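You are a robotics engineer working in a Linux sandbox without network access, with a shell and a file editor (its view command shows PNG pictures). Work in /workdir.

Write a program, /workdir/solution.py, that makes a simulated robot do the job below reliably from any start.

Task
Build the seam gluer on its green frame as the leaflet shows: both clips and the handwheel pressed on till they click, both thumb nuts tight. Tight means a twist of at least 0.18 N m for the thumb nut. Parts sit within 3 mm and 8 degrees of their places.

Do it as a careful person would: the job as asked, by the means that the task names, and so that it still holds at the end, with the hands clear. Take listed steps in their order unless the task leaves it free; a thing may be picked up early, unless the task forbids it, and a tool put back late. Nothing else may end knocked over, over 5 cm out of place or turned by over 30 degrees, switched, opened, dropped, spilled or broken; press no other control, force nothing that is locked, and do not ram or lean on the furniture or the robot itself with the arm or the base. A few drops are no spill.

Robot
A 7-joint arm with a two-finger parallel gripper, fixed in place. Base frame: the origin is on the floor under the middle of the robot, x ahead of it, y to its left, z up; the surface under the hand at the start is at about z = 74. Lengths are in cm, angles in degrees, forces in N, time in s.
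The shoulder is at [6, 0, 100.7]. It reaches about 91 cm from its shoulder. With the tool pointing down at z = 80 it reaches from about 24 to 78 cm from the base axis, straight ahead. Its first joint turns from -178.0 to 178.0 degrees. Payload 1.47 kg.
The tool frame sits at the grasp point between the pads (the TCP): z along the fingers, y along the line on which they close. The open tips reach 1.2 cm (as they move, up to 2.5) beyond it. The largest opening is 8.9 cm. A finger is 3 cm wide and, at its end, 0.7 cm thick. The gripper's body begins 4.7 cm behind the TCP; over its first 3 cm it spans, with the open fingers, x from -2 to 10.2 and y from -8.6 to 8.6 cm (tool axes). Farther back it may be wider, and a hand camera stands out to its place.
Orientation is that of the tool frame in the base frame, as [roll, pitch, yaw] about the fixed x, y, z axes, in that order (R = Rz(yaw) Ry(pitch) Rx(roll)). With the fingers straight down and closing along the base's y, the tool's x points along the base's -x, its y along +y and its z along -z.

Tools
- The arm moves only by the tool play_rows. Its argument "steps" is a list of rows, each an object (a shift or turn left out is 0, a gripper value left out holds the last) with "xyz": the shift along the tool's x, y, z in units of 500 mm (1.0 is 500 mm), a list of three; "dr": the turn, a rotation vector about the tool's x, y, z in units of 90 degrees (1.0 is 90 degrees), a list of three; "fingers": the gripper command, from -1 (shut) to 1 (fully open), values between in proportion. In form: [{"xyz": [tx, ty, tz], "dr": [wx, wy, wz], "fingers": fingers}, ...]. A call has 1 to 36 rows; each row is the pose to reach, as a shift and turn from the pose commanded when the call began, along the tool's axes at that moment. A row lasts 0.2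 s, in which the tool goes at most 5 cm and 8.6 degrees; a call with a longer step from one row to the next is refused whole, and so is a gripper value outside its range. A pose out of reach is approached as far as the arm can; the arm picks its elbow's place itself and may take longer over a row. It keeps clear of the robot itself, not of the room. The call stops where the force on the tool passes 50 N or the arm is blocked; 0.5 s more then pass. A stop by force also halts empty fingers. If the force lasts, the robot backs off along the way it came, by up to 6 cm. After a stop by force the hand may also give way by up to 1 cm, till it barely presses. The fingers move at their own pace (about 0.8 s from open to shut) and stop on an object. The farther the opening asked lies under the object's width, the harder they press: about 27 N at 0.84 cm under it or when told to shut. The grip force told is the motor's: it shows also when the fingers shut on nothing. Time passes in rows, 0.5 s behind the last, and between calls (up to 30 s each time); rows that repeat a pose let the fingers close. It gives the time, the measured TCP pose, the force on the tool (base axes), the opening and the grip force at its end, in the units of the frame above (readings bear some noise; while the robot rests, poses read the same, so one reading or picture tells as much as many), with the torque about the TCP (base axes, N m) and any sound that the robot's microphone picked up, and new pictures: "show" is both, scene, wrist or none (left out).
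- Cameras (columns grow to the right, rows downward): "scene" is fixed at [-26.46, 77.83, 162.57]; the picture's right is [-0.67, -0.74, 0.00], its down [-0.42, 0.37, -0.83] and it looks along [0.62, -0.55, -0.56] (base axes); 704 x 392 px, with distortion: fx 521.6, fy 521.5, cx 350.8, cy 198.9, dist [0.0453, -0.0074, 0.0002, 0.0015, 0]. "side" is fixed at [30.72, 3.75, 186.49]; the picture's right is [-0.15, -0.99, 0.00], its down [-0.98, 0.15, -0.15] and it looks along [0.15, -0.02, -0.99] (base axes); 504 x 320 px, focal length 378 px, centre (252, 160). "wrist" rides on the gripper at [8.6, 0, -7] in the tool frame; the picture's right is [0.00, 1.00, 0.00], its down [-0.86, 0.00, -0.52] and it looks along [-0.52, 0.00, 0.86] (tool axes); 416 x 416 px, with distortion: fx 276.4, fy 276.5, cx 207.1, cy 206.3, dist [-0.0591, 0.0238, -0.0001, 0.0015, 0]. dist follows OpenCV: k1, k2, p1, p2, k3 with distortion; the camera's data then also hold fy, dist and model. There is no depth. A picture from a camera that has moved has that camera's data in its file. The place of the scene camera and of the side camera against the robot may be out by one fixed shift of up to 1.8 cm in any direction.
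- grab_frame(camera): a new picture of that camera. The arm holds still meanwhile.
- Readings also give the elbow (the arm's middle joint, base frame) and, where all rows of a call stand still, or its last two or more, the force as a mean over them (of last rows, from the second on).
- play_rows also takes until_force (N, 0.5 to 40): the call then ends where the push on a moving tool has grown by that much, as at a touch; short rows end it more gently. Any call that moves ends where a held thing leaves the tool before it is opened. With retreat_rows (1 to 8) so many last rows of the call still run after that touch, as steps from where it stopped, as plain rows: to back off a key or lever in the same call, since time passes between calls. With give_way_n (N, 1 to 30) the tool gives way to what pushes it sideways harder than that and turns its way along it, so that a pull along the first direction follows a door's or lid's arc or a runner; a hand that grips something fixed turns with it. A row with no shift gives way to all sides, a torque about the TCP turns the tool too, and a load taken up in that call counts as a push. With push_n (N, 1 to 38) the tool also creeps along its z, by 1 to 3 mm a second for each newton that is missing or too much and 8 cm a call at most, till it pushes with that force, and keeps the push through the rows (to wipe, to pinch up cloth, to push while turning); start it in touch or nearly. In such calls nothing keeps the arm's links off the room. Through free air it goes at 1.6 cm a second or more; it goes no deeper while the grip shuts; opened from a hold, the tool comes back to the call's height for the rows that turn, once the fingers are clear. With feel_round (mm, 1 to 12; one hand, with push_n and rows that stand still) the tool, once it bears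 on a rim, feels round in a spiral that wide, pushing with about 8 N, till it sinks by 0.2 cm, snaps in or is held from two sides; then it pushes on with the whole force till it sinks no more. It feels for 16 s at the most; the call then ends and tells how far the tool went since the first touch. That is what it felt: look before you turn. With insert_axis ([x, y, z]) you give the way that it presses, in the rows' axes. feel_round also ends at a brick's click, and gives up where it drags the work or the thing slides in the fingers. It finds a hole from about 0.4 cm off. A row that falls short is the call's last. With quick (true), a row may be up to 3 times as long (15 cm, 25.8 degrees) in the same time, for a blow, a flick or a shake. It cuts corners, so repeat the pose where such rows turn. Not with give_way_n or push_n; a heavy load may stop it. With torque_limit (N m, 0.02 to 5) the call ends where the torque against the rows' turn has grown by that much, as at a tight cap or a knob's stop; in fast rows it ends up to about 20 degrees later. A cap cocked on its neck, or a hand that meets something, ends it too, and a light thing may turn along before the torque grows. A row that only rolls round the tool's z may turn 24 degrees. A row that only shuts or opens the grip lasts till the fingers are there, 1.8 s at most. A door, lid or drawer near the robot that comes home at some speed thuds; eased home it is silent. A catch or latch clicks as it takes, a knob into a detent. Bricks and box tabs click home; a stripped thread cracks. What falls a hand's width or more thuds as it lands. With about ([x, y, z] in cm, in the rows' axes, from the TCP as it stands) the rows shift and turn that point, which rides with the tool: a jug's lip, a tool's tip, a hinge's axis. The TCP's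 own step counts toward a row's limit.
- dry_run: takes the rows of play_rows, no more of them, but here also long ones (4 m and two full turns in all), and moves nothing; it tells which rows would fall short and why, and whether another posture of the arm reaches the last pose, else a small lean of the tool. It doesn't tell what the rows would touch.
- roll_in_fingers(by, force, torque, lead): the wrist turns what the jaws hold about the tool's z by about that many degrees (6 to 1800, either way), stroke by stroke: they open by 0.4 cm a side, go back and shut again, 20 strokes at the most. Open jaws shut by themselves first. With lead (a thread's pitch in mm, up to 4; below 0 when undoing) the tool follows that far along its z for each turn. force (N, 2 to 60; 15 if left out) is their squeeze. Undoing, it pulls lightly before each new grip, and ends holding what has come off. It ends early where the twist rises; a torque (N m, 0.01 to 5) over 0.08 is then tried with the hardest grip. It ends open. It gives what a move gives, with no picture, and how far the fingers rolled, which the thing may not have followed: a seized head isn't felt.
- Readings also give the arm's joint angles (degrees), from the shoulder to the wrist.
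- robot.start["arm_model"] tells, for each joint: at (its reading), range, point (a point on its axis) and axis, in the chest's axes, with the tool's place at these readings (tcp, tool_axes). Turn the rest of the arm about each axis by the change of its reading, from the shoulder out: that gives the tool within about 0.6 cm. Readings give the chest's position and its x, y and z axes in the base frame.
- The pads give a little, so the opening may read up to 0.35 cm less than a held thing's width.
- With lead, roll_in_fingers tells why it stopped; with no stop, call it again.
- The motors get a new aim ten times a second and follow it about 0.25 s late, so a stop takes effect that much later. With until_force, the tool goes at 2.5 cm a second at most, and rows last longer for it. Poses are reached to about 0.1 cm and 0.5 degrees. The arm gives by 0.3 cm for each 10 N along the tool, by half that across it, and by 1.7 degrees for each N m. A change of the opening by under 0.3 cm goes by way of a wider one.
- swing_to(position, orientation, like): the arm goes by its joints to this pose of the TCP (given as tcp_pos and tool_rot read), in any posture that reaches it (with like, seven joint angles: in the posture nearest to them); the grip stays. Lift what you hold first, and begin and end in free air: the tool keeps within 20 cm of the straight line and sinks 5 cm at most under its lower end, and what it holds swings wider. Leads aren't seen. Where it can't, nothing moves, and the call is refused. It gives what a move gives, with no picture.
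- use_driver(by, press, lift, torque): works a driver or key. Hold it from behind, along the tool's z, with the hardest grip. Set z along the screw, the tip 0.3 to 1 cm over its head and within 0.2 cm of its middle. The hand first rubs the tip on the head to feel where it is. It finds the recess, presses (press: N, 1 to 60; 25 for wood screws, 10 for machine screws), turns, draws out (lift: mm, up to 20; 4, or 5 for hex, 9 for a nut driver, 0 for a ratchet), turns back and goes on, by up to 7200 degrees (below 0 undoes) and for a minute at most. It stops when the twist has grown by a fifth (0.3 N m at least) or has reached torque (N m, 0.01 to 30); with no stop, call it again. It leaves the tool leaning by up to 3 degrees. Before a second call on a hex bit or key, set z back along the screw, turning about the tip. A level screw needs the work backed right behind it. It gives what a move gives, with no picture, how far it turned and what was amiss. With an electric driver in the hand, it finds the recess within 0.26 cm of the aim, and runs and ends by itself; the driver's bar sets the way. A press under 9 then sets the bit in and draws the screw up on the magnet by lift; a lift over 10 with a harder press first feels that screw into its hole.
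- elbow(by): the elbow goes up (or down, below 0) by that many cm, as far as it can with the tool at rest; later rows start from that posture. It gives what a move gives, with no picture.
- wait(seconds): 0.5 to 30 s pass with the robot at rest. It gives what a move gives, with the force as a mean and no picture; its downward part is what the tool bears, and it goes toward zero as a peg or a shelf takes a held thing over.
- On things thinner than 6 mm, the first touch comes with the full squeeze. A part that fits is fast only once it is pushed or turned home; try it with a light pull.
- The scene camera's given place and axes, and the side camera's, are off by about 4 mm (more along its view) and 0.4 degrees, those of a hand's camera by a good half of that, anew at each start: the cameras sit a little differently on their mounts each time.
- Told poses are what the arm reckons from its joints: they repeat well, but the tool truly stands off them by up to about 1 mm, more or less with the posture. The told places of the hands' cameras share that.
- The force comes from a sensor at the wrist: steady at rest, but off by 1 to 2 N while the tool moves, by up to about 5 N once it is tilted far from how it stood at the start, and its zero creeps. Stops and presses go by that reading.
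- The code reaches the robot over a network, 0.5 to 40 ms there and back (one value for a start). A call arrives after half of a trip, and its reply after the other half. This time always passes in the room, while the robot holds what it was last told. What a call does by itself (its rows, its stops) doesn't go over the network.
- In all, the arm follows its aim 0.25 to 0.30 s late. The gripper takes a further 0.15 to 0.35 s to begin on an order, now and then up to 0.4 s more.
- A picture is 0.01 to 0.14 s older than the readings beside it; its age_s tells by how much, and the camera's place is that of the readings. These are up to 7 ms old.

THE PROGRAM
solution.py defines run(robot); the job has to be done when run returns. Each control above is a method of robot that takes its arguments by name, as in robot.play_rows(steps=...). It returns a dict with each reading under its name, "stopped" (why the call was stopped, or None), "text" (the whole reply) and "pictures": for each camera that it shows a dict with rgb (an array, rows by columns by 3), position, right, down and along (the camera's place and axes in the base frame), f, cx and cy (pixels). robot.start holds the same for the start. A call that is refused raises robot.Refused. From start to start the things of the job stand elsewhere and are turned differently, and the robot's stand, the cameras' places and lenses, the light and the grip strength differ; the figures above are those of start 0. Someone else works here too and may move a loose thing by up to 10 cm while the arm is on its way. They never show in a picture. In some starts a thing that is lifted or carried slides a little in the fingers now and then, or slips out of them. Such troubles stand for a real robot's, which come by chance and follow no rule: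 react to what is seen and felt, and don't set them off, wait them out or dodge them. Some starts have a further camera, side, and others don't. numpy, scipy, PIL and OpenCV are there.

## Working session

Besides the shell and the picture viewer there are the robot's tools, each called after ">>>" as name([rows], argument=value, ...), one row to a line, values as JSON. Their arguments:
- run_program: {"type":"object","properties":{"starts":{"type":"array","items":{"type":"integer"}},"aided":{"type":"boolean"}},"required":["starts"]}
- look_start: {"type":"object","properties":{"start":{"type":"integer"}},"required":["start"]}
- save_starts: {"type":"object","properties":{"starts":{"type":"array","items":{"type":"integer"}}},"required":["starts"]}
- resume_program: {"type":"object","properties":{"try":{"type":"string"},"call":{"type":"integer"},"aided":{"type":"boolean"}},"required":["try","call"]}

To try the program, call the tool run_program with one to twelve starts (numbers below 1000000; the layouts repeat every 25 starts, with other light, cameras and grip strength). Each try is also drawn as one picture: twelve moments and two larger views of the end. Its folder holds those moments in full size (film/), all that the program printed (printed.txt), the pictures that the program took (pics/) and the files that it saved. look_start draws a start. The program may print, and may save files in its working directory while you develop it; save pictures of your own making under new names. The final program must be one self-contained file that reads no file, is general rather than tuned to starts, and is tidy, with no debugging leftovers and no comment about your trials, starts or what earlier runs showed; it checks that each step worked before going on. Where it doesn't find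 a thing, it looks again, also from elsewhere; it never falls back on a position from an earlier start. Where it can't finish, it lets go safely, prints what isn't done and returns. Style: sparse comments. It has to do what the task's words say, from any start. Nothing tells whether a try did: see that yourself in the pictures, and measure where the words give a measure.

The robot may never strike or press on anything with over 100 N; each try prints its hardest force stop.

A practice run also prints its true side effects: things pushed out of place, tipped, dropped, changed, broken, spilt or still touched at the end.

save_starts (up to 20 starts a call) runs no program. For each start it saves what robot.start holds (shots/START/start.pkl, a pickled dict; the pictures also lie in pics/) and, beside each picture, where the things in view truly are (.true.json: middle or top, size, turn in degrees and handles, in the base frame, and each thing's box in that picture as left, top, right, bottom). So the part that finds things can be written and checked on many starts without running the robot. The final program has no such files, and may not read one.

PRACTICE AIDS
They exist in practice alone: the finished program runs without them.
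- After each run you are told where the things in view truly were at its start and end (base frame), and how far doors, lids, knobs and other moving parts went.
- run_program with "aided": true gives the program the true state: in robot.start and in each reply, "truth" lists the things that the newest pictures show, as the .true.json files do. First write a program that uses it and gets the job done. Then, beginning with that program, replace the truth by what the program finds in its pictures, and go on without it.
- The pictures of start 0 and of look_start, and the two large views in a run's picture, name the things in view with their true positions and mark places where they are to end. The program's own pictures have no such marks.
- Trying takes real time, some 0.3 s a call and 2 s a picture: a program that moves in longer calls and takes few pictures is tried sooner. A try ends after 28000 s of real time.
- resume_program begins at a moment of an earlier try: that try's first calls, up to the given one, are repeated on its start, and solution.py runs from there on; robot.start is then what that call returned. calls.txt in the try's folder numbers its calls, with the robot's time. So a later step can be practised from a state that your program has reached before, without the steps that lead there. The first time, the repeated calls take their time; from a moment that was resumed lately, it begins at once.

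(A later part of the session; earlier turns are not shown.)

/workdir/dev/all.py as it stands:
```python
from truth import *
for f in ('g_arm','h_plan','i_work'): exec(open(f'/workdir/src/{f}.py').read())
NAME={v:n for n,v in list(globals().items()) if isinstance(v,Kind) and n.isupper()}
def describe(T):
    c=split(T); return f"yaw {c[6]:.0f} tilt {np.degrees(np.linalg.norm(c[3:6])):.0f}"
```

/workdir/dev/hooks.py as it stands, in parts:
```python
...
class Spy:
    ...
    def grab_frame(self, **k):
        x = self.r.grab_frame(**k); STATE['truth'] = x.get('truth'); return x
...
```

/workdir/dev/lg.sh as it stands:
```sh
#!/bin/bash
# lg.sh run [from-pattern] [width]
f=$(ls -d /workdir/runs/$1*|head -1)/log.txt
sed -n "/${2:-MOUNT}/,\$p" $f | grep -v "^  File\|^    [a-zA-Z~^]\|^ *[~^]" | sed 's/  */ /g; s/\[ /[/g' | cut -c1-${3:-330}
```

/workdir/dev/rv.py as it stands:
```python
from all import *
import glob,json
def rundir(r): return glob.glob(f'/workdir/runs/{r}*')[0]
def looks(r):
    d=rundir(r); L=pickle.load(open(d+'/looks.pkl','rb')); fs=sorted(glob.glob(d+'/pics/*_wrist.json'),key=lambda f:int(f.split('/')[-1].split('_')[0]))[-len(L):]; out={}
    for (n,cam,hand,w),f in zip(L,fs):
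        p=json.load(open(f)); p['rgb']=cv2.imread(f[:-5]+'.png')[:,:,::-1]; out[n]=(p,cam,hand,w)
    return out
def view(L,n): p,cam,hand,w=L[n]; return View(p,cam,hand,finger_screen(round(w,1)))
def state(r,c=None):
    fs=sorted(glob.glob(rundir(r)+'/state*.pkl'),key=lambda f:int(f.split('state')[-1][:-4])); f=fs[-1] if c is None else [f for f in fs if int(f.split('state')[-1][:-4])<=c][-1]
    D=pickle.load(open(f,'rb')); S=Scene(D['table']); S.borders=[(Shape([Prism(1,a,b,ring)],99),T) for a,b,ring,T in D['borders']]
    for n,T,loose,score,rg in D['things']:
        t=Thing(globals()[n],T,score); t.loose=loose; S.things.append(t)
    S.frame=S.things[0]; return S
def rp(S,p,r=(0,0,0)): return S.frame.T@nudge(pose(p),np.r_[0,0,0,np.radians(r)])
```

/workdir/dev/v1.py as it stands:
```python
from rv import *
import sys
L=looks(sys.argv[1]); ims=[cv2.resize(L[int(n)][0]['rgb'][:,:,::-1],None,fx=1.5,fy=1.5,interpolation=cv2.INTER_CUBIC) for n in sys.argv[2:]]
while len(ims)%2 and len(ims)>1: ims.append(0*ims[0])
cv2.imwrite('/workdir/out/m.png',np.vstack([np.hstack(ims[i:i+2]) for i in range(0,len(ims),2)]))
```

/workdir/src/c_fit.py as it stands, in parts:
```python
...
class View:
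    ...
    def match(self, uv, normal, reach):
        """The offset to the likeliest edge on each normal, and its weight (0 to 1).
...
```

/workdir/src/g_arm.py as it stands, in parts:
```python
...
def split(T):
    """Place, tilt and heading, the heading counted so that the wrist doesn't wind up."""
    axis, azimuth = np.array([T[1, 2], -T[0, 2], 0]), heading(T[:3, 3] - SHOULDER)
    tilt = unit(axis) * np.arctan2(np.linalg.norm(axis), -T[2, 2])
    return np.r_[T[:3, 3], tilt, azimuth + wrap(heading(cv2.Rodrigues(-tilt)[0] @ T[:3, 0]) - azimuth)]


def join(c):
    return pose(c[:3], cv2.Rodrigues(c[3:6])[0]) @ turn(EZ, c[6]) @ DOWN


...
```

```bash
cd /workdir; dev/lg.sh 013 MOUNT 330 | grep -v "^ #[0-9]* look" | grep -v "play [0-9]* -> .*\] $" | sed -n 1,200p | cut -c1-300 | grep -v "until_force': [56]}.*\] $"
```

```text
== MOUNT TALL [0. 7.42 5.73] after call 124
 plan TALL at [70.97 49.46 75.98] cost 3.8 pick [13.45 51.09 5.61] yaw 180.8 tilt [0.7 -37.9] w1.92 G[-0.59 0. 5.48] put [0.59 7.42 11.21] yaw 0.1 tilt [-0. 38.] drop 0.0 direct
 confirm 0.83 moved [-0.17 -0.08 -0.13] 0.2 TRUE-EST [0.1 -0.07 0.04]
 plan TALL at [70.8 49.37 75.86] cost 3.6 pick [13.28 51. 5.48] yaw 181.0 tilt [0.8 -37.9] w1.92 G[-0.59 0. 5.48] put [0.59 7.42 11.21] yaw 0.1 tilt [-0. 38.] drop 0.0 direct
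 held share 0.70 slid [-0.06 -0. -0.08] turned [-0.2 0.4 -0.5] part [0. 7.42 13.49] r[0.8 0.5 -179.6] | slidfit 0.70 0.75 [0.02 -0. 0.11] 9.3 TRUE-EST [-0.06 -0.04 -0.04]
 aim -> tool [0.61 7.41 11.15] yaw -0.3 tilt [0.1 38.4] part [-0.02 7.41 5.7 ] r[-0. -0. 180.]
 #136 t246 play 32 {'until_force': 7} -> [0.64 7.44 11.37] yaw -0.4 tilt [0.2 38.4] F[0.4 -0.9 6.3] w1.91 q[8 -2 108 8] 
 inspect ('[-0.15 7.45 5.92] r[-2.4 0.2 179.6]', 0.64) TRUE-EST [0.22 0.02 -0.07]
== MOUNT RUBBER [0. 0. 9.47] after call 139
 plan RUBBER at [56.96 -25.22 77.63] cost 0.0 pick [-0.05 -23.56 4.96] yaw -90.0 tilt [-0. 0.] w3.22 G[0. 0. 1.28] put [-0. 0. 10.75] yaw -89.9 tilt [0. -0.] drop 0.0 direct
 confirm 0.72 moved [-0.08 0.07 -0.18] 0.7 TRUE-EST [0.02 -0.04 0.05]
 plan RUBBER at [56.88 -25.16 77.45] cost 0.0 pick [-0.13 -23.48 4.78] yaw -90.0 tilt [-0.7 -0. ] w3.22 G[0. 0. 1.28] put [-0. 0. 10.75] yaw -89.9 tilt [0. -0.] drop 0.0 direct
 held share 0.59 slid [-0.01 -0.07 -0.1 ] turned [-0.1 -0.1 -0.1] part [0.1 0.01 14.04] r[-0.1 0.2 0. ] | slidfit 0.59 0.58 [0. -0. 0.] 0.1 TRUE-EST [0.01 -0.05 0.01]
 aim -> tool [0.05 -0.07 10.72] yaw -90.0 tilt [0.1 -0.1] part [0.05 -0.07 9.57] r[-0. 0.2 -0.2]
 #151 t272 play 19 {'until_force': 7} -> [0.1 -0.11 10.86] yaw -90.0 tilt [-0.4 -0.1] F[-1. 0.7 2.5] w3.14 q[-5 1 47 87] 
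 inspect ('[0.13 -0.11 9.73] r[-1. 2.9 -0.2]', 0.7) TRUE-EST [-0.02 -0.03 -0.08]
== MOUNT BLOCK [0. -7.42 9.55] after call 154
 plan BLOCK at [36.45 -2.94 74.97] cost 1.0 pick [-20.54 -1.25 3.61] yaw 40.2 tilt [0. 0.1] w1.92 G[0. 0. 3.64] put [0. -7.42 13.19] yaw 0.1 tilt [0. -0.] drop 0.0 direct
 confirm 0.71 moved [-0.08 -0.06 0.03] 1.5 TRUE-EST [0.13 -0. 0.01]
 plan BLOCK at [36.37 -3. 74.99] cost 1.0 pick [-20.61 -1.31 3.64] yaw 38.7 tilt [0. 0.1] w1.92 G[0. 0. 3.64] put [0. -7.42 13.19] yaw 0.1 tilt [0. -0.] drop 0.0 direct
 held share 0.60 slid [0.01 0.01 0.32] turned [0.1 0.1 0. ] part [0.03 -7.48 13.12] r[-0. -0.5 -0.2] | slidfit 0.60 0.63 [-0.06 -0. 0.07] 0.4 TRUE-EST [0.09 -0.05 0.09]
 aim -> tool [-0.01 -7.38 13.53] yaw -0.1 tilt [-0.2 0.3] part [-0.02 -7.39 9.59] r[-0. -0.1 -0.2]
 held share 0.61 slid [-0.04 -0. 0.05] turned [0.2 0. 0.1] part [-0.01 -7.33 13.44] r[0.3 -0.3 -0.2] | slidfit 0.61 0.60 [-0.01 -0. 0.01] 0.1 TRUE-EST [0.12 -0. 0.17]
 aim -> tool [0.02 -7.33 13.52] yaw 0.1 tilt [-0.3 0.5] part [-0.04 -7.34 9.54] r[0. 0. -0.1]
 #167 t297 play 17 {'until_force': 7} -> [0. -7.36 13.56] yaw 0.0 tilt [-0.5 0.5] F[-1.3 -0.3 2.4] w1.91 q[-11 3 52 -12] 
 inspect ('[-0.05 -7.39 9.46] r[-0.4 0.3 -0. ]', 0.71) TRUE-EST [0.15 -0.05 0.24]
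== MOUNT BLOCK [0. 7.42 9.55] after call 170
 plan BLOCK at [39.81 27.53 74.98] cost 0.9 pick [-17.14 29.22 3.62] yaw -40.8 tilt [-0.1 0. ] w1.92 G[0. 0. 3.64] put [0. 7.42 13.19] yaw 0.1 tilt [0. -0.] drop 0.0 direct
 confirm 0.68 moved [-0.1 -0.01 0.02] 0.3 TRUE-EST [0.09 -0.12 0. ]
 plan BLOCK at [39.71 27.52 75. ] cost 0.9 pick [-17.24 29.21 3.64] yaw -41.0 tilt [-0.1 0.1] w1.92 G[0. 0. 3.64] put [0. 7.42 13.19] yaw 0.1 tilt [0. -0.] drop 0.0 direct
 held share 0.64 slid [0.04 0.01 0.07] turned [0.3 0.1 0.2] part [0.04 7.38 13.44] r[0.4 -0.5 -0.7] | slidfit 0.64 0.63 [-0. 0. 0.] 0.4 TRUE-EST [0.08 -0. 0.17]
 aim -> tool [-0.05 7.42 13.26] yaw 0.4 tilt [-0.1 0.5] part [0. 7.42 9.52] r[0.1 0.1 0. ]
 #181 t320 play 17 {'until_force': 7} -> [-0.1 7.41 13.34] yaw 0.2 tilt [-0.1 0.6] F[-0.7 -0.2 2.5] w1.91 q[-3 1 51 6] 
 inspect ('[-0.05 7.41 9.45] r[-0.8 0.5 -0.2]', 0.74) TRUE-EST [0.17 -0.06 0.26]
== MOUNT CLIP [0. -7.42 11.68] after call 184
 plan CLIP at [43.58 -9.08 74.66] cost 1.0 pick [-13.41 -7.39 2.45] yaw -146.5 tilt [-0.1 0.3] w4.80 G[0. 0. 2.44] put [0. -7.42 14.12] yaw -89.9 tilt [0. -0.] drop 0.0 direct
 confirm 0.82 moved [-0.08 0.07 -0. ] 0.5 TRUE-EST [29.3 8.21 0.04]
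 plan CLIP at [43.5 -9.01 74.66] cost 1.0 pick [-13.49 -7.33 2.45] yaw -146.0 tilt [-0. 0.1] w4.80 G[0. 0. 2.44] put [0. -7.42 14.12] yaw -89.9 tilt [0. -0.] drop 0.0 direct
 #193 t341 play 12 -> [-0.85 -7.35 19.34] yaw -93.0 tilt [0.1 0.4] F[-0.9 -0.1 -2.5] w0.00 q[-11 2 60 81] heard: thud | stopped in row 12: the held thing left the tool; the commanded pose is now the measured one
 MISHAP a move fell short
 plan CLIP at [72.88 -0.75 74.68] cost 0.5 pick [15.89 0.9 2.98] yaw -74.9 tilt [0. -0.1] w1.80 G[0. 0. 2.96] put [0. -7.42 14.64] yaw 0.1 tilt [0. -0.] drop 0.0 direct
 confirm 0.87 moved [-0.05 0.02 -0.02] 0.1 TRUE-EST [-0.03 -0.07 0.04]
 plan CLIP at [72.83 -0.73 74.66] cost 0.5 pick [15.84 0.92 2.96] yaw -75.0 tilt [0.1 -0.1] w1.80 G[0. 0. 2.96] put [0. -7.42 14.64] yaw 0.1 tilt [0. -0.] drop 0.0 direct
 held share 0.70 slid [0.01 -0.02 -0.02] turned [-0.1 -0.1 0.1] part [-0.02 -7.38 13.42] r[-0.4 0. -0.3] | slidfit 0.70 0.71 [0.01 -0. -0.01] 0.1 TRUE-EST [0.03 -0.06 0.03]
 aim -> tool [-0.05 -7.4 14.57] yaw -0.1 tilt [0.1 0.4] part [-0.02 -7.39 11.67] r[-0.1 0. -0.1]
 #205 t364 play 21 {'until_force': 30} -> [-0.08 -7.44 14.71] yaw -0.3 tilt [0.2 0.4] F[-8.2 2. 13.8] w1.82 q[2 0 53 -10] heard: snap
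 inspect ('[-0.04 -7.39 11.72] r[-0.4 0.2 -0.5]', 0.86) TRUE-EST [0.04 -0.05 0.13]
== MOUNT CLIP [0. 7.42 11.68] after call 208
 LOOK FOR CLIP
 plan CLIP at [49.21 -8.61 74.65] cost 15.0 pick [-8.18 -7.58 3.47] yaw 57.7 tilt [10.3 -6.3] w4.80 G[-0. 0.76 -2.07] put [-22.79 -20.51 3.47] yaw 45.0 tilt [8.5 -8.5] drop 0.0 STAGE
 confirm 0.74 moved [0.34 -0.68 0.6 ] 0.8 TRUE-EST [7.44 0.19 11.25]
 plan CLIP at [49.56 -9.29 75.25] cost 10.5 pick [-8.3 -9.03 3.51] yaw -121.5 tilt [32.4 -19.7] w4.80 G[-0. 1.66 -1.51] put [-22.26 -17.77 2.56] yaw -90.0 tilt [-52. -0.] drop 0.2 STAGE
 plan CLIP at [49.56 -9.29 75.25] cost 10.5 pick [-8.3 -9.03 3.51] yaw -121.5 tilt [32.4 -19.7] w4.80 G[-0. 1.66 -1.51] put [-22.26 -17.77 2.56] yaw -90.0 tilt [-52. -0.] drop 0.2 STAGE
 confirm 0.59 moved [0.09 0.1 0.44] 0.4 TRUE-EST [7.35 0.09 10.81]
 plan CLIP at [49.65 -9.19 75.69] cost 10.5 pick [-8.22 -8.94 3.94] yaw -121.7 tilt [32.6 -20. ] w4.80 G[-0. 1.66 -1.51] put [-22.26 -17.77 2.56] yaw -90.0 tilt [-52. -0.] drop 0.2 STAGE
 held share 0.72 slid [-0.13 -0.02 0.11] turned [0.1 0.1 -0.2] part [-22.17 -19.35 5.74] r[90.1 0.1 -0.2] | slidfit 0.72 0.73 [0.11 0. 0.2 ] 14.2 TRUE-EST [-0.04 0.04 0.11]
 aim -> tool [-22.27 -17.76 2.71] yaw -90.0 tilt [-51.9 0.1] part [-22.26 -19.27 0.9 ] r[90. -0. -0.1]
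 #226 t482 play 21 {'until_force': 7} -> [-22.21 -17.77 2.66] yaw -90.1 tilt [-52. 0.1] F[0.1 -0.2 1.6] w4.79 q[32 -90 57 161] 
 plan CLIP at [34.75 -21.67 74.85] cost 2.3 pick [-22.26 -20.44 2.97] yaw -90.0 tilt [38. -0.] w4.80 G[0. 2.07 1.16] put [0. 5.35 12.84] yaw 90.1 tilt [52. 0.1] drop 0.0 direct
 confirm LOST
 LOOK FOR CLIP
 plan CLIP at [34.83 -21.56 74.79] cost 2.3 pick [-22.17 -20.33 2.9 ] yaw -89.8 tilt [37.9 0.1] w4.80 G[0. 2.07 1.16] put [0. 5.35 12.84] yaw 90.1 tilt [52. 0.1] drop 0.0 direct
 confirm LOST
 LOOK FOR CLIP
 plan CLIP at [34.84 -21.57 74.78] cost 2.3 pick [-22.17 -19.41 2.9 ] yaw -89.9 tilt [-38.2 -0.1] w4.80 G[-0. 2.07 1.16] put [-0. 9.49 12.84] yaw 90.1 tilt [-52. -0.1] drop 0.0 direct
 confirm 0.77 moved [-0.07 0.03 0.08] 0.9 TRUE-EST [0.03 -0.07 0.04]
 plan CLIP at [34.77 -21.53 74.86] cost 2.3 pick [-22.24 -19.41 2.98] yaw -89.7 tilt [-37.3 -0.1] w4.80 G[-0. 2.07 1.16] put [-0. 9.49 12.84] yaw 90.1 tilt [-52. -0.1] drop 0.0 direct
 held share 0.74 slid [0.02 -0.02 0.11] turned [-0.1 0.2 0.1] part [-0.05 7.36 13.47] r[0.4 -0.4 0. ] | slidfit 0.74 0.81 [0.75 0.07 -0.85] 12.3 TRUE-EST [0.08 0.12 -0.02]
 aim -> tool [-0.07 9.55 12.8 ] yaw 90.2 tilt [-52.3 -0.3] part [-0.06 7.41 11.61] r[-0.1 -0.1 0. ]
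 #251 t530 play 21 {'until_force': 30} -> [-0.02 9.4 13.07] yaw 90.0 tilt [-52.9 -0.1] F[-3.5 -3.8 15.4] w4.79 q[4 -47 85 -42] heard: snap
 inspect ('[-0.06 7.26 11.74] r[-0.7 0.1 -0.6]', 0.83) TRUE-EST [0.08 0.1 0.11]
== MOUNT WHEEL [0. -10.1 5.67] after call 254
 plan WHEEL at [71.2 -36.18 76.42] cost 4.3 pick [13.81 -35.02 4.52] yaw 89.8 tilt [-0.1 -10. ] w4.20 G[-0. -0.6 2.09] put [0. -10.7 7.76] yaw 90.1 tilt [0. -0.] drop 0.0 direct
 confirm 0.62 moved [0.07 -0.13 -0.08] 0.0 
 plan WHEEL at [71.27 -36.31 76.33] cost 4.4 pick [13.88 -35.15 4.44] yaw 89.8 tilt [-0.1 -10. ] w4.20 G[-0. -0.6 2.09] put [0. -10.7 7.76] yaw 90.1 tilt [0. -0.] drop 0.0 direct
 held share 0.06 slid [0.63 -0.04 0.05] turned [-0. -0.1 -0. ] part [-0.01 -12.38 5.69] r[0.1 -0.3 -0.2] | slidfit 0.06 0.08 [-0.96 0.04 -0. ] 12.6 
 aim -> tool [0.05 -11.34 7.87] yaw 90.1 tilt [0. -0.2] part [0.04 -10.06 5.74] r[-0.1 -0.3 0. ]
 held share 0.10 slid [0.14 -0. -0. ] turned [0. 0. 0.] part [0.1 -12.98 5.75] r[0.1 -0.3 -0.2] | slidfit 0.10 0.10 [0.2 -0.01 0.23] 11.1 
 aim -> tool [0.02 -11.53 7.74] yaw 90.1 tilt [0.2 -0.1] part [0.01 -10.11 5.62] r[0. -0.3 0. ]
 #268 t560 play 25 {'until_force': 30} -> [0.04 -11.01 7.76] yaw 90.3 tilt [0.4 -0.1] F[0.4 -2.8 0. ] w4.03 q[0 1 44 -105] heard: pop
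 inspect ('[0.01 -10.11 5.62] r[0. -0.3 0. ]', 0.0) 
== MOUNT PLATE [6.23 0. 6.9 ] after call 271
 plan PLATE at [63.67 39.11 75.9 ] cost 2.4 pick [6.72 40.76 4.26] yaw 89.7 tilt [0.4 -0.3] w3.80 G[0. 0. 2.72] put [6.23 -0. 9.62] yaw 90.1 tilt [0. -0.] drop 0.0 direct
 confirm 0.92 moved [-0.07 -0.12 -0.24] 0.6 TRUE-EST [0.1 0.01 0.14]
 plan PLATE at [63.6 38.99 75.66] cost 2.8 pick [6.66 40.66 4.02] yaw 89.6 tilt [-0.1 -0. ] w3.80 G[0. 0. 2.72] put [6.23 -0. 9.62] yaw 90.1 tilt [0. -0.] drop 0.0 direct
 held share 0.81 slid [0.02 0.03 -0.11] turned [0.1 -0.2 -0.2] part [6.21 0.04 9.36] r[-0.2 0.1 0.2] | slidfit 0.81 0.81 [0. 0. -0.] 0.0 TRUE-EST [0.01 -0.08 -0.02]
 aim -> tool [6.17 0.01 9.46] yaw 90.0 tilt [0.3 -0. ] part [6.16 0.03 6.85] r[0.1 0. -0. ]
 #283 t585 play 9 {'until_force': 7} -> [6.13 0.02 9.67] yaw 89.8 tilt [0.4 -0.1] F[0.2 0.2 -0.3] w3.80 q[5 -3 50 -90] 
 inspect ('[6.04 0.12 7.04] r[0.3 0. -0.3]', 0.89) TRUE-EST [0.07 -0.06 0.01]
== MOUNT FEED [-5.52 0. 7.35] after call 286
 plan FEED at [51.48 39.4 75.77] cost 8.0 pick [-5.47 41.05 3.79] yaw 95.4 tilt [0.7 -0.1] w5.80 G[0. 0. 2.27] put [-5.52 0. 9.62] yaw 90.1 tilt [0. -0.] drop 2.3 direct
 confirm 0.74 moved [-0.02 -0.12 -0.18] 1.1 TRUE-EST [0.04 0.02 0.11]
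 plan FEED at [51.46 39.28 75.59] cost 8.7 pick [-5.51 41.09 3.89] yaw 95.6 tilt [-12.4 -1.5] w5.80 G[0. 0.12 2.55] put [-5.52 -0.12 9.9 ] yaw -89.9 tilt [12. 0.] drop 2.3 direct
 held share 0.84 slid [-0.04 -0.06 -0.07] turned [0.3 0.2 -0.1] part [-5.46 -0.06 11.71] r[0.3 -0.9 -180. ] | slidfit 0.84 0.84 [0. 0. -0.] 0.0 TRUE-EST [0.07 -0.07 0.04]
 aim -> tool [-5.55 -0.16 9.86] yaw -89.9 tilt [12.1 0.3] part [-5.55 0.02 7.41] r[-0. -0. 180.]
 #298 t615 play 8 {'until_force': 7} -> [-5.54 -0.15 12.21] yaw -89.8 tilt [12.1 0.5] F[0.1 0.3 -0.5] w5.81 q[-10 18 49 71] 
 inspect ('[-5.45 0.07 7.35] r[0.6 -1.2 179.7]', 0.82) TRUE-EST [-0.04 -0.09 0.1 ]
== MOUNT GUIDE [-5.52 -4.4 7.95] after call 301
 plan GUIDE at [70.79 26.22 74.6 ] cost 1.1 pick [13.83 27.87 3.05] yaw 5.9 tilt [-0. -0.] w1.60 G[0. 0. 3.01] put [-5.52 -4.4 10.96] yaw 0.1 tilt [0. -0.] drop 0.0 direct
 confirm 0.82 moved [-0.03 -0.06 -0.04] 0.0 TRUE-EST [0.03 -0.06 0.04]
 plan GUIDE at [70.77 26.16 74.56] cost 1.1 pick [13.81 27.82 3.01] yaw 5.9 tilt [-0. -0.1] w1.60 G[0. 0. 3.01] put [-5.52 -4.4 10.96] yaw 0.1 tilt [0. -0.] drop 0.0 direct
 held share 0.69 slid [-0.06 -0.03 0.25] turned [0.1 -0.1 0.2] part [-5.5 -4.43 11.31] r[0.2 -0.1 -0.2] | slidfit 0.69 0.69 [-0.09 0. 0.1 ] 0.9 TRUE-EST [0.01 0.01 0.14]
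 aim -> tool [-5.44 -4.38 11.24] yaw 0.4 tilt [-0.2 -0.2] part [-5.49 -4.37 7.95] r[-0. -0. 0.]
 #312 t639 play 15 {'until_force': 7} -> [-5.42 -4.39 13.76] yaw 0.6 tilt [-0.2 -0.4] F[-0.3 0.1 -0.6] w1.58 q[0 0 48 -8] stopped in row 7: '
 #313 t657 play 5 {'push_n': 10, 'feel_round': 4, 'insert_axis': [-0.0037520998065674687, -0.002843657558978186, 0.9999889176179548]} -> [-5.58 -4.35 11.27] yaw 0.4 tilt [0.3 -0.3] F[-2.9 -1.4 14.2] w1.58 q[-1 1 44 -8] the tool went since the first touch: [-0.15, 0.05, 0.0]
 #314 t658 play 1 {'until_force': 7} -> [-5.56 -4.36 11.27] yaw 0.7 tilt [0.2 -0.3] F[-5.7 0.8 17.3] w1.58 q[-1 0 44 -9] 
 inspect ('[-5.58 -4.35 7.86] r[-0.7 0.5 0.9]', 0.83) TRUE-EST [0.09 -0.09 0.19]
== MOUNT GUIDE [-5.52 4.4 7.95] after call 317
 plan GUIDE at [75.31 35.82 74.59] cost 4.0 pick [18.18 37.16 3.44] yaw 58.7 tilt [18.7 -11.4] w1.60 G[-0.36 0. 3.41] put [-5.88 4.4 11.36] yaw 0.1 tilt [0. -22.] drop 0.0 direct
 confirm 0.81 moved [0.03 0.03 0.12] 0.3 TRUE-EST [-0.03 -0.05 -0.11]
 plan GUIDE at [75.33 35.85 74.71] cost 4.1 pick [18.2 37.2 3.56] yaw 58.4 tilt [18.6 -11.5] w1.60 G[-0.36 0. 3.41] put [-5.88 4.4 11.36] yaw 0.1 tilt [0. -22.] drop 0.0 direct
 #326 t678 play 15 -> [-4.81 5.73 19.75] yaw 3.2 tilt [0.1 -0.5] F[1.7 -1. 0.5] w0.00 q[3 0 57 2] stopped in row 13: the held thing left the tool; the commanded pose is now the measured one
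 MISHAP a move fell short
 LOOK FOR GUIDE
 plan GUIDE at [57.16 13.71 74.57] cost 2.9 pick [-1.01 15.22 3.03] yaw 7.3 tilt [-0. 0.] w1.60 G[-1.2 0. 3.01] put [-6.72 4.4 10.96] yaw 0.1 tilt [0. -0.] drop 0.0 direct
 confirm 0.83 moved [0.01 -0.07 -0.01] 0.1 TRUE-EST [0.04 -0.04 0.04]
 plan GUIDE at [57.16 13.64 74.56] cost 2.8 pick [-1. 15.16 3.01] yaw 7.2 tilt [0. -0.1] w1.60 G[-1.2 0. 3.01] put [-6.72 4.4 10.96] yaw 0.1 tilt [0. -0.] drop 0.0 direct
 held share 0.74 slid [-0.07 -0.1 0.03] turned [-0.3 -0.4 0.1] part [-5.64 4.51 11.53] r[-0.3 0.5 -0. ] | slidfit 0.74 0.75 [-0.03 0. 0.03] 0.5 TRUE-EST [0.05 -0.04 0.12]
 aim -> tool [-6.68 4.38 10.95] yaw 0.1 tilt [0.4 -0.4] part [-5.52 4.39 7.89] r[-0. -0. 0.]
 #342 t706 play 15 {'until_force': 7} -> [-6.66 4.44 11.04] yaw 0.1 tilt [0.4 -0.3] F[-0.6 0.1 4.1] w1.58 q[1 0 42 3] 
 inspect ('[-5.49 4.42 7.88] r[-0.9 0.2 0.5]', 0.82) TRUE-EST [0.1 0.04 0.16]
== MOUNT NUT [-6.92 -4.4 9.15] after call 345
 plan NUT at [67.7 1.51 74.76] cost 0.0 pick [10.72 3.16 2.74] yaw -0.0 tilt [0. 0.] w2.57 G[0. 0. 2.64] put [-6.92 -4.4 11.79] yaw 0.1 tilt [0. -0.] drop 0.0 direct
 confirm 0.79 moved [-0.09 0.01 -0.1 ] 12.8 TRUE-EST [0.08 -0.02 0.04]
 plan NUT at [67.62 1.52 74.66] cost 0.0 pick [10.64 3.17 2.64] yaw 0.0 tilt [0.1 0.1] w2.57 G[0. 0. 2.64] put [-6.92 -4.4 11.79] yaw 0.1 tilt [0. -0.] drop 0.0 direct
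 held share 0.72 slid [-0.03 0.03 -0.01] turned [0.1 -0.1 0. ] part [-6.92 -4.42 11.53] r[0.1 0.1 -0.1] | slidfit 0.72 0.73 [0. 0. -0.01] 0.2 TRUE-EST [0.12 0. 0.11]
 aim -> tool [-6.77 -4.37 11.83] yaw 0.1 tilt [-0.1 -0.1] part [-6.82 -4.37 9.2 ] r[0. -0. -0.1]
 #357 t728 play 25 {'until_force': 4} -> [-6.79 -4.37 13.24] yaw 0.1 tilt [-0.2 -0.3] F[0.3 0. 0.4] w2.57 q[-3 0 46 -8] stopped in row 14: '
 #358 t792 roll 0 {'by': 1800, 'lead': 1.0, 'torque': 0.25} -> [-6.96 -4.42 12.98] yaw -160.0 tilt [-0.4 0.2] F[0.5 0.5 0.2] w3.89 q[-8 0 46 152] fingers rolled: 1060.0 | strokes: 7
 inspect ('[-6.87 -4.3 9.45] r[1.3 -0.7 -0.1]', 0.81) TRUE-EST [-0.02 -0.11 0.19]
== MOUNT NUT [-6.92 4.4 9.15] after call 361
 plan NUT at [74.45 -17.86 74.81] cost 1.2 pick [17.45 -16.22 3.12] yaw -90.0 tilt [0.1 -0. ] w2.57 G[0. 0. 2.97] put [-6.92 4.4 12.12] yaw -29.9 tilt [0. -0.] drop 0.0 direct
 confirm 0.73 moved [-0.11 0.04 -0.15] 1.1 TRUE-EST [-24.24 11.72 9.64]
 plan NUT at [74.34 -17.82 74.66] cost 1.1 pick [17.34 -16.18 2.97] yaw -90.0 tilt [0.1 0. ] w2.57 G[0. 0. 2.97] put [-6.92 4.4 12.12] yaw -29.9 tilt [0. -0.] drop 0.0 direct
 held share 0.79 slid [-0.08 -0.04 -0. ] turned [-0.3 -0.2 -0. ] part [-7.04 4.41 11.57] r[0.3 0. 60.1] | slidfit 0.79 0.79 [-0.03 0. 0.03] 0.5 TRUE-EST [0.15 -8.83 -1.94]
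 aim -> tool [-6.75 4.34 12.03] yaw -30.2 tilt [-0.1 -0.2] part [-6.85 4.41 9.16] r[-0.1 -0. 60.1]
 #373 t816 play 25 {'until_force': 4} -> [-6.74 4.22 13.48] yaw -30.2 tilt [0.1 -0.3] F[0.3 0.1 0.7] w2.51 q[8 0 47 34] stopped in row 13: '
 #374 t880 roll 0 {'by': 1800, 'lead': 1.0, 'torque': 0.25} -> [-6.97 4.34 13.13] yaw -150.3 tilt [-0.5 -0.2] F[0.6 0. 0.3] w3.83 q[1 -1 46 154] fingers rolled: 1020.0 | strokes: 7
 inspect ('[-6.85 4.45 9.48] r[-0.5 -1.3 60.2]', 0.81) TRUE-EST [-0.02 -8.87 0.16]
END real 1198s
```

```bash
cd /workdir; grep -n "look" runs/013*/log.txt | tail -40 | awk '{print $2}' | tr '\n' ' '; tail -8 runs/013*/calls.txt; ls runs/013*/ runs/013*/film; cd dev; python v1.py 013 257 264 266 271
```

```text
#208 #210 #212 #214 #217 #224 #230 #232 #234 #236 #238 #240 #242 #249 #254 #257 #264 #266 #271 #274 #281 #286 #289 #296 #301 #303 #310 #317 #320 #329 #331 #333 #340 #345 #348 #355 #361 #364 #371 #377 370 812.4 s play_rows
371 812.4 s grab_frame
372 813.3 s play_rows
373 816.5 s play_rows
374 880.4 s roll_in_fingers
375 881.5 s play_rows
376 883.0 s play_rows
377 883.0 s grab_frame
runs/013_start2/:
calls.txt
film
film.png
log.txt
looks.pkl
pics
printed.txt
solution.py
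state124.pkl
state139.pkl
state154.pkl
state170.pkl
state184.pkl
state208.pkl
state254.pkl
state271.pkl
state286.pkl
state301.pkl
state317.pkl
state345.pkl
state361.pkl

runs/013_start2/film:
00_211s.png
01_237s.png
02_266s.png
03_315s.png
04_352s.png
05_397s.png
06_463s.png
07_514s.png
08_571s.png
09_670s.png
10_791s.png
11_883s.png
```

View /workdir/out/m.png

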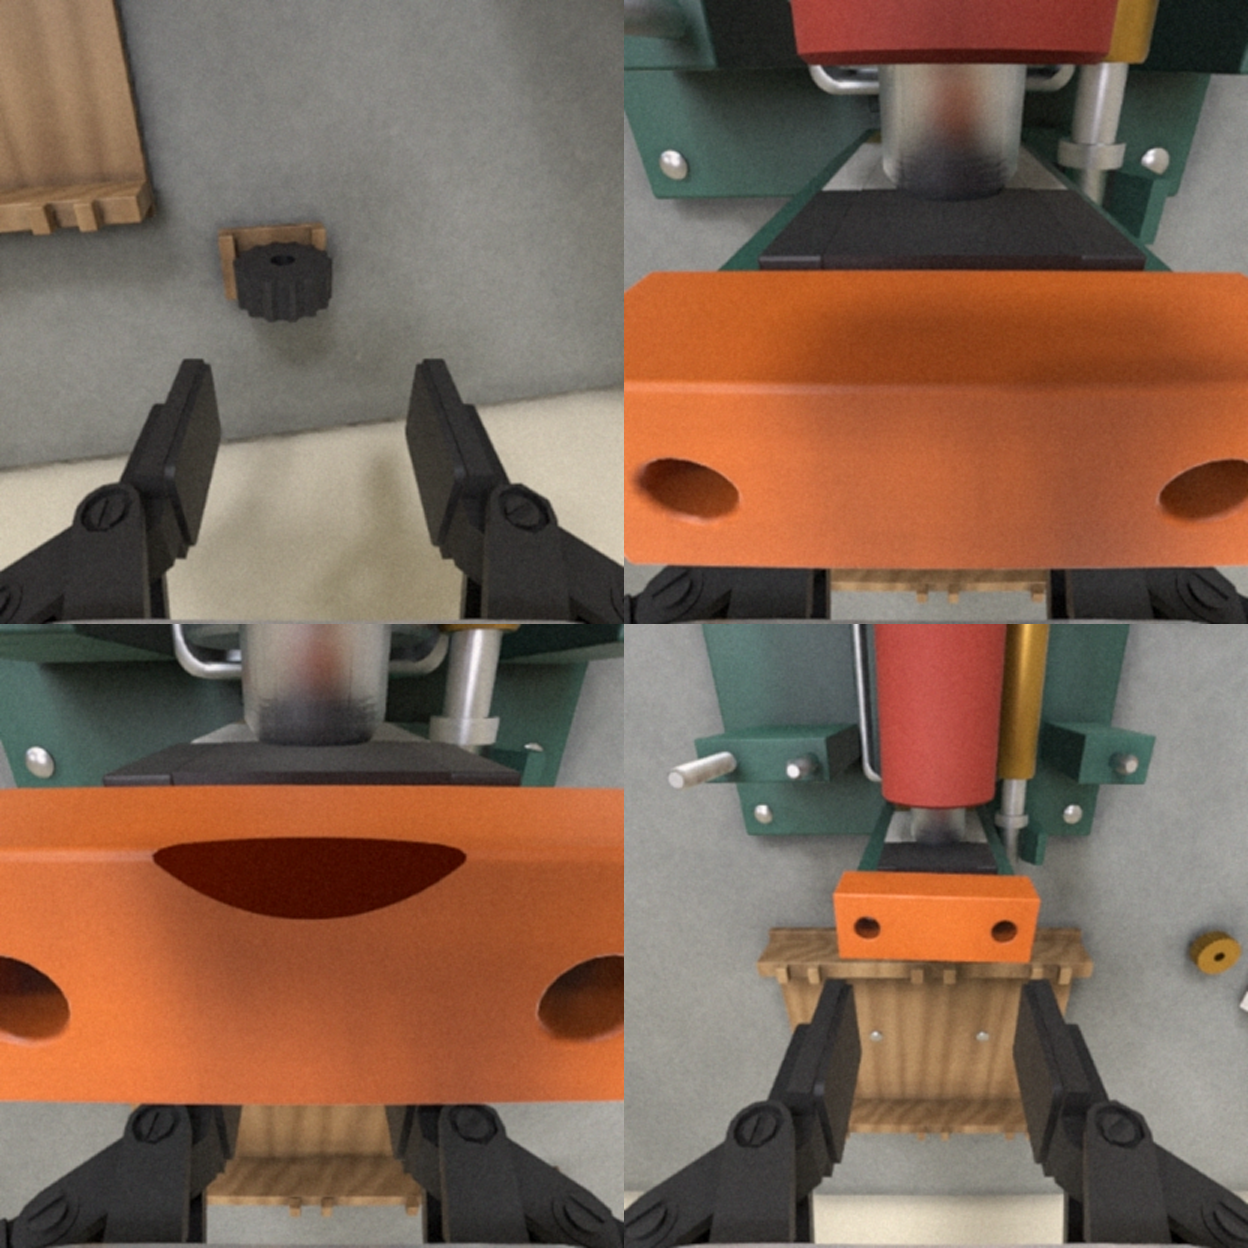

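```bash
cd /workdir; python -c "
import cv2
im=cv2.imread('runs/013_start2/film.png'); print(im.shape)
a=cv2.imread('runs/013_start2/film/11_883s.png'); print(a.shape)
cv2.imwrite('out/m.png',im[600:])
"; cd dev; python - <<'E'
from rv import *
L=looks('013')
ims=[cv2.resize(L[int(n)][0]['rgb'][:,:,::-1],None,fx=1.5,fy=1.5,interpolation=cv2.INTER_CUBIC) for n in (317,361,355,377)]
cv2.imwrite('/workdir/out/m2.png',np.vstack([np.hstack(ims[i:i+2]) for i in range(0,len(ims),2)]))
E
```

```text
(1000, 1280, 3)
(400, 640, 3)
```

View /workdir/out/m2.png

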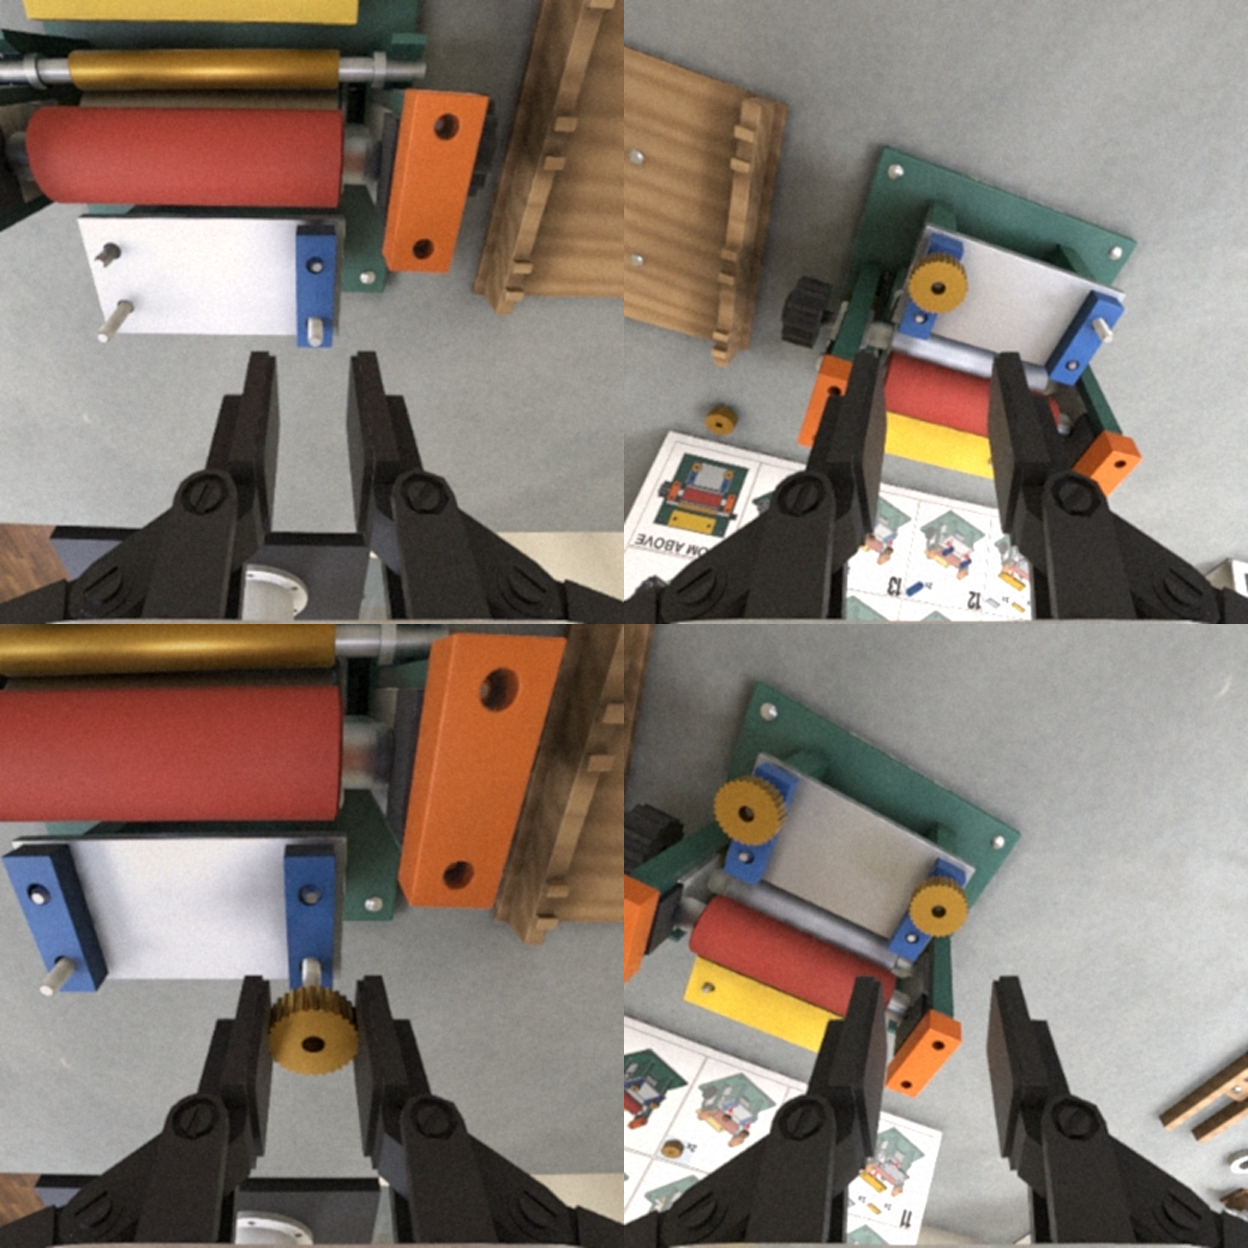

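```bash
cd /workdir; cat > solution.py <<'E'
import re
def show(r):
    print(' | '.join(l for l in r['text'].split('\n') if not re.match(r'\s*(elbow|chest|joints allow)', l)))
    print({k:v for k,v in r.items() if k not in ('text','pictures','truth') and not k.startswith(('chest','tcp','tool','elbow','joint','contact','ft_','grip','arm_model'))})
def nut(robot):
    t=robot.grab_frame(camera='wrist')['truth']; t=t['things'] if isinstance(t,dict) else t
    print([(o['centre'],o['yaw'],o['foot_top_z']) for o in t if 'nut' in o['name']])
    return t
def run(robot):
    for o in nut(robot): print(o['name'],o['size'],o['foot_top_z'])
    for i in range(5):
        r=robot.roll_in_fingers(by=360,lead=1.0,torque=0.25); show(r); nut(robot)
        if r['stopped']: break
E
```

```text
(no output)
```

>>> resume_program(try="013_start2", call=358, aided=true)

```text
start 2: the program ran to its end; ended at 703 s after 3 calls; force stops 0; side effects: none; picture: runs/014_start2/film.png
truly, at the start (base frame, cm): low bronze bearing middle [43.1, 17.3, 74.9], turned -103.0 degrees; low bronze bearing middle [34.8, 21.0, 74.9], turned 139.0 degrees; tall white bearing middle [48.7, 25.2, 75.9], turned -63.0 degrees; tall white bearing middle [70.9, 49.3, 75.9], turned 91.0 degrees; black pressure block middle [36.5, -3.0, 75.0], turned -51.0 degrees; black pressure block middle [39.8, 27.4, 75.0], turned -131.0 degrees; steel paste roller middle [49.4, -26.3, 77.5], turned 0.0 degrees; red rubber roller middle [56.9, -25.2, 77.5], turned 0.0 degrees; brass metering rod middle [63.4, -24.1, 77.4], turned 0.0 degrees; paste pan middle [61.7, 18.1, 75.8], turned -177.0 degrees; feed table middle [51.5, 39.3, 75.7], turned -84.0 degrees; yellow delivery plate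 middle [63.7, 39.0, 75.8], turned -90.0 degrees; blue side guide middle [75.3, 35.8, 74.6], turned 148.0 degrees; blue side guide middle [70.8, 26.1, 74.6], turned 96.0 degrees; orange clip middle [72.8, -0.8, 74.7], turned 15.0 degrees; thumb nut middle [67.7, 1.5, 74.7], turned 85.0 degrees
truly, at the end (base frame, cm): low bronze bearing middle [57.1, 5.7, 78.9], turned 90.0 degrees; tall white bearing middle [57.1, -9.1, 81.7], turned -90.0 degrees; tall white bearing middle [57.1, 5.7, 81.7], turned -90.0 degrees; black pressure block middle [57.0, -9.1, 84.7], turned -91.0 degrees; black pressure block middle [57.0, 5.7, 84.7], turned -90.0 degrees; steel paste roller middle [57.0, -2.9, 79.8], turned 0.0 degrees; red rubber roller middle [57.1, -1.8, 83.6], turned 0.0 degrees; brass metering rod middle [59.8, -0.6, 80.6], turned 1.0 degrees; paste pan middle [57.0, -1.6, 76.8], turned -90.0 degrees; feed table middle [51.5, 39.3, 75.7], turned -84.0 degrees; yellow delivery plate middle [63.7, 39.0, 75.8], turned -90.0 degrees; blue side guide middle [75.3, 35.8, 74.6], turned 148.0 degrees; blue side guide middle [70.8, 26.1, 74.6], turned 96.0 degrees; orange clip middle [63.9, -14.0, 74.7], turned 164.0 degrees; thumb nut middle [67.7, 1.5, 74.7], turned 85.0 degrees; orange clip middle [67.1, -10.2, 74.7], turned 134.0 degrees
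[([67.7, 1.5, 74.7], 85.0, [74.0, 75.5])]
low bronze bearing [1.9, 3.2, 1.8] [78.0, 79.8]
tall white bearing [1.9, 3.2, 3.8] [79.8, 83.7]
tall white bearing [1.9, 3.2, 3.8] [79.8, 83.7]
black pressure block [1.9, 3.2, 2.1] [83.7, 85.7]
black pressure block [1.9, 3.2, 2.1] [83.7, 85.7]
steel paste roller [4.4, 4.4, 19.4] [77.2, 82.4]
red rubber roller [3.2, 3.2, 17.2] [81.7, 85.5]
brass metering rod [1.6, 1.6, 18.6] [79.7, 81.5]
paste pan [11.4, 5.8, 3.6] [75.0, 78.6]
feed table [11.2, 5.8, 0.6] [75.4, 76.0]
yellow delivery plate [11.2, 3.8, 0.8] [75.4, 76.2]
blue side guide [1.6, 5.4, 1.2] [74.0, 75.2]
blue side guide [1.6, 5.4, 1.2] [74.0, 75.2]
orange clip [1.8, 4.8, 1.4] [74.0, 75.4]
thumb nut [2.6, 2.6, 1.5] [74.0, 75.5]
orange clip [1.8, 4.8, 1.4] [74.0, 75.4]
time_s: 703.3 | tcp_pos: [52.84, 26.83, 101.44] | tool_rot: [157.0, 16.7, -164.8] | contact_force: [0.3, 0.5, 0.2] | mean force: [0.19, 0.66, 0.27] | ft_torque: [-0.07, 0.05, -0.03] | gripper_width: 0.0 | grip_force: 17.1 | joint angles: [-50.7, 74.6, 109.7, 113.8, -66.1, 72.9, -130.7] | fingers rolled: 0.0 | strokes: 0 | stopped: the jaws are shut, and hold nothing
{'stopped': 'the jaws are shut, and hold nothing', 'time_s': 703.3, 'mean force': [0.19, 0.66, 0.27], 'fingers rolled': 0.0, 'strokes': 0}
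[([67.7, 1.5, 74.7], 85.0, [74.0, 75.5])]
```

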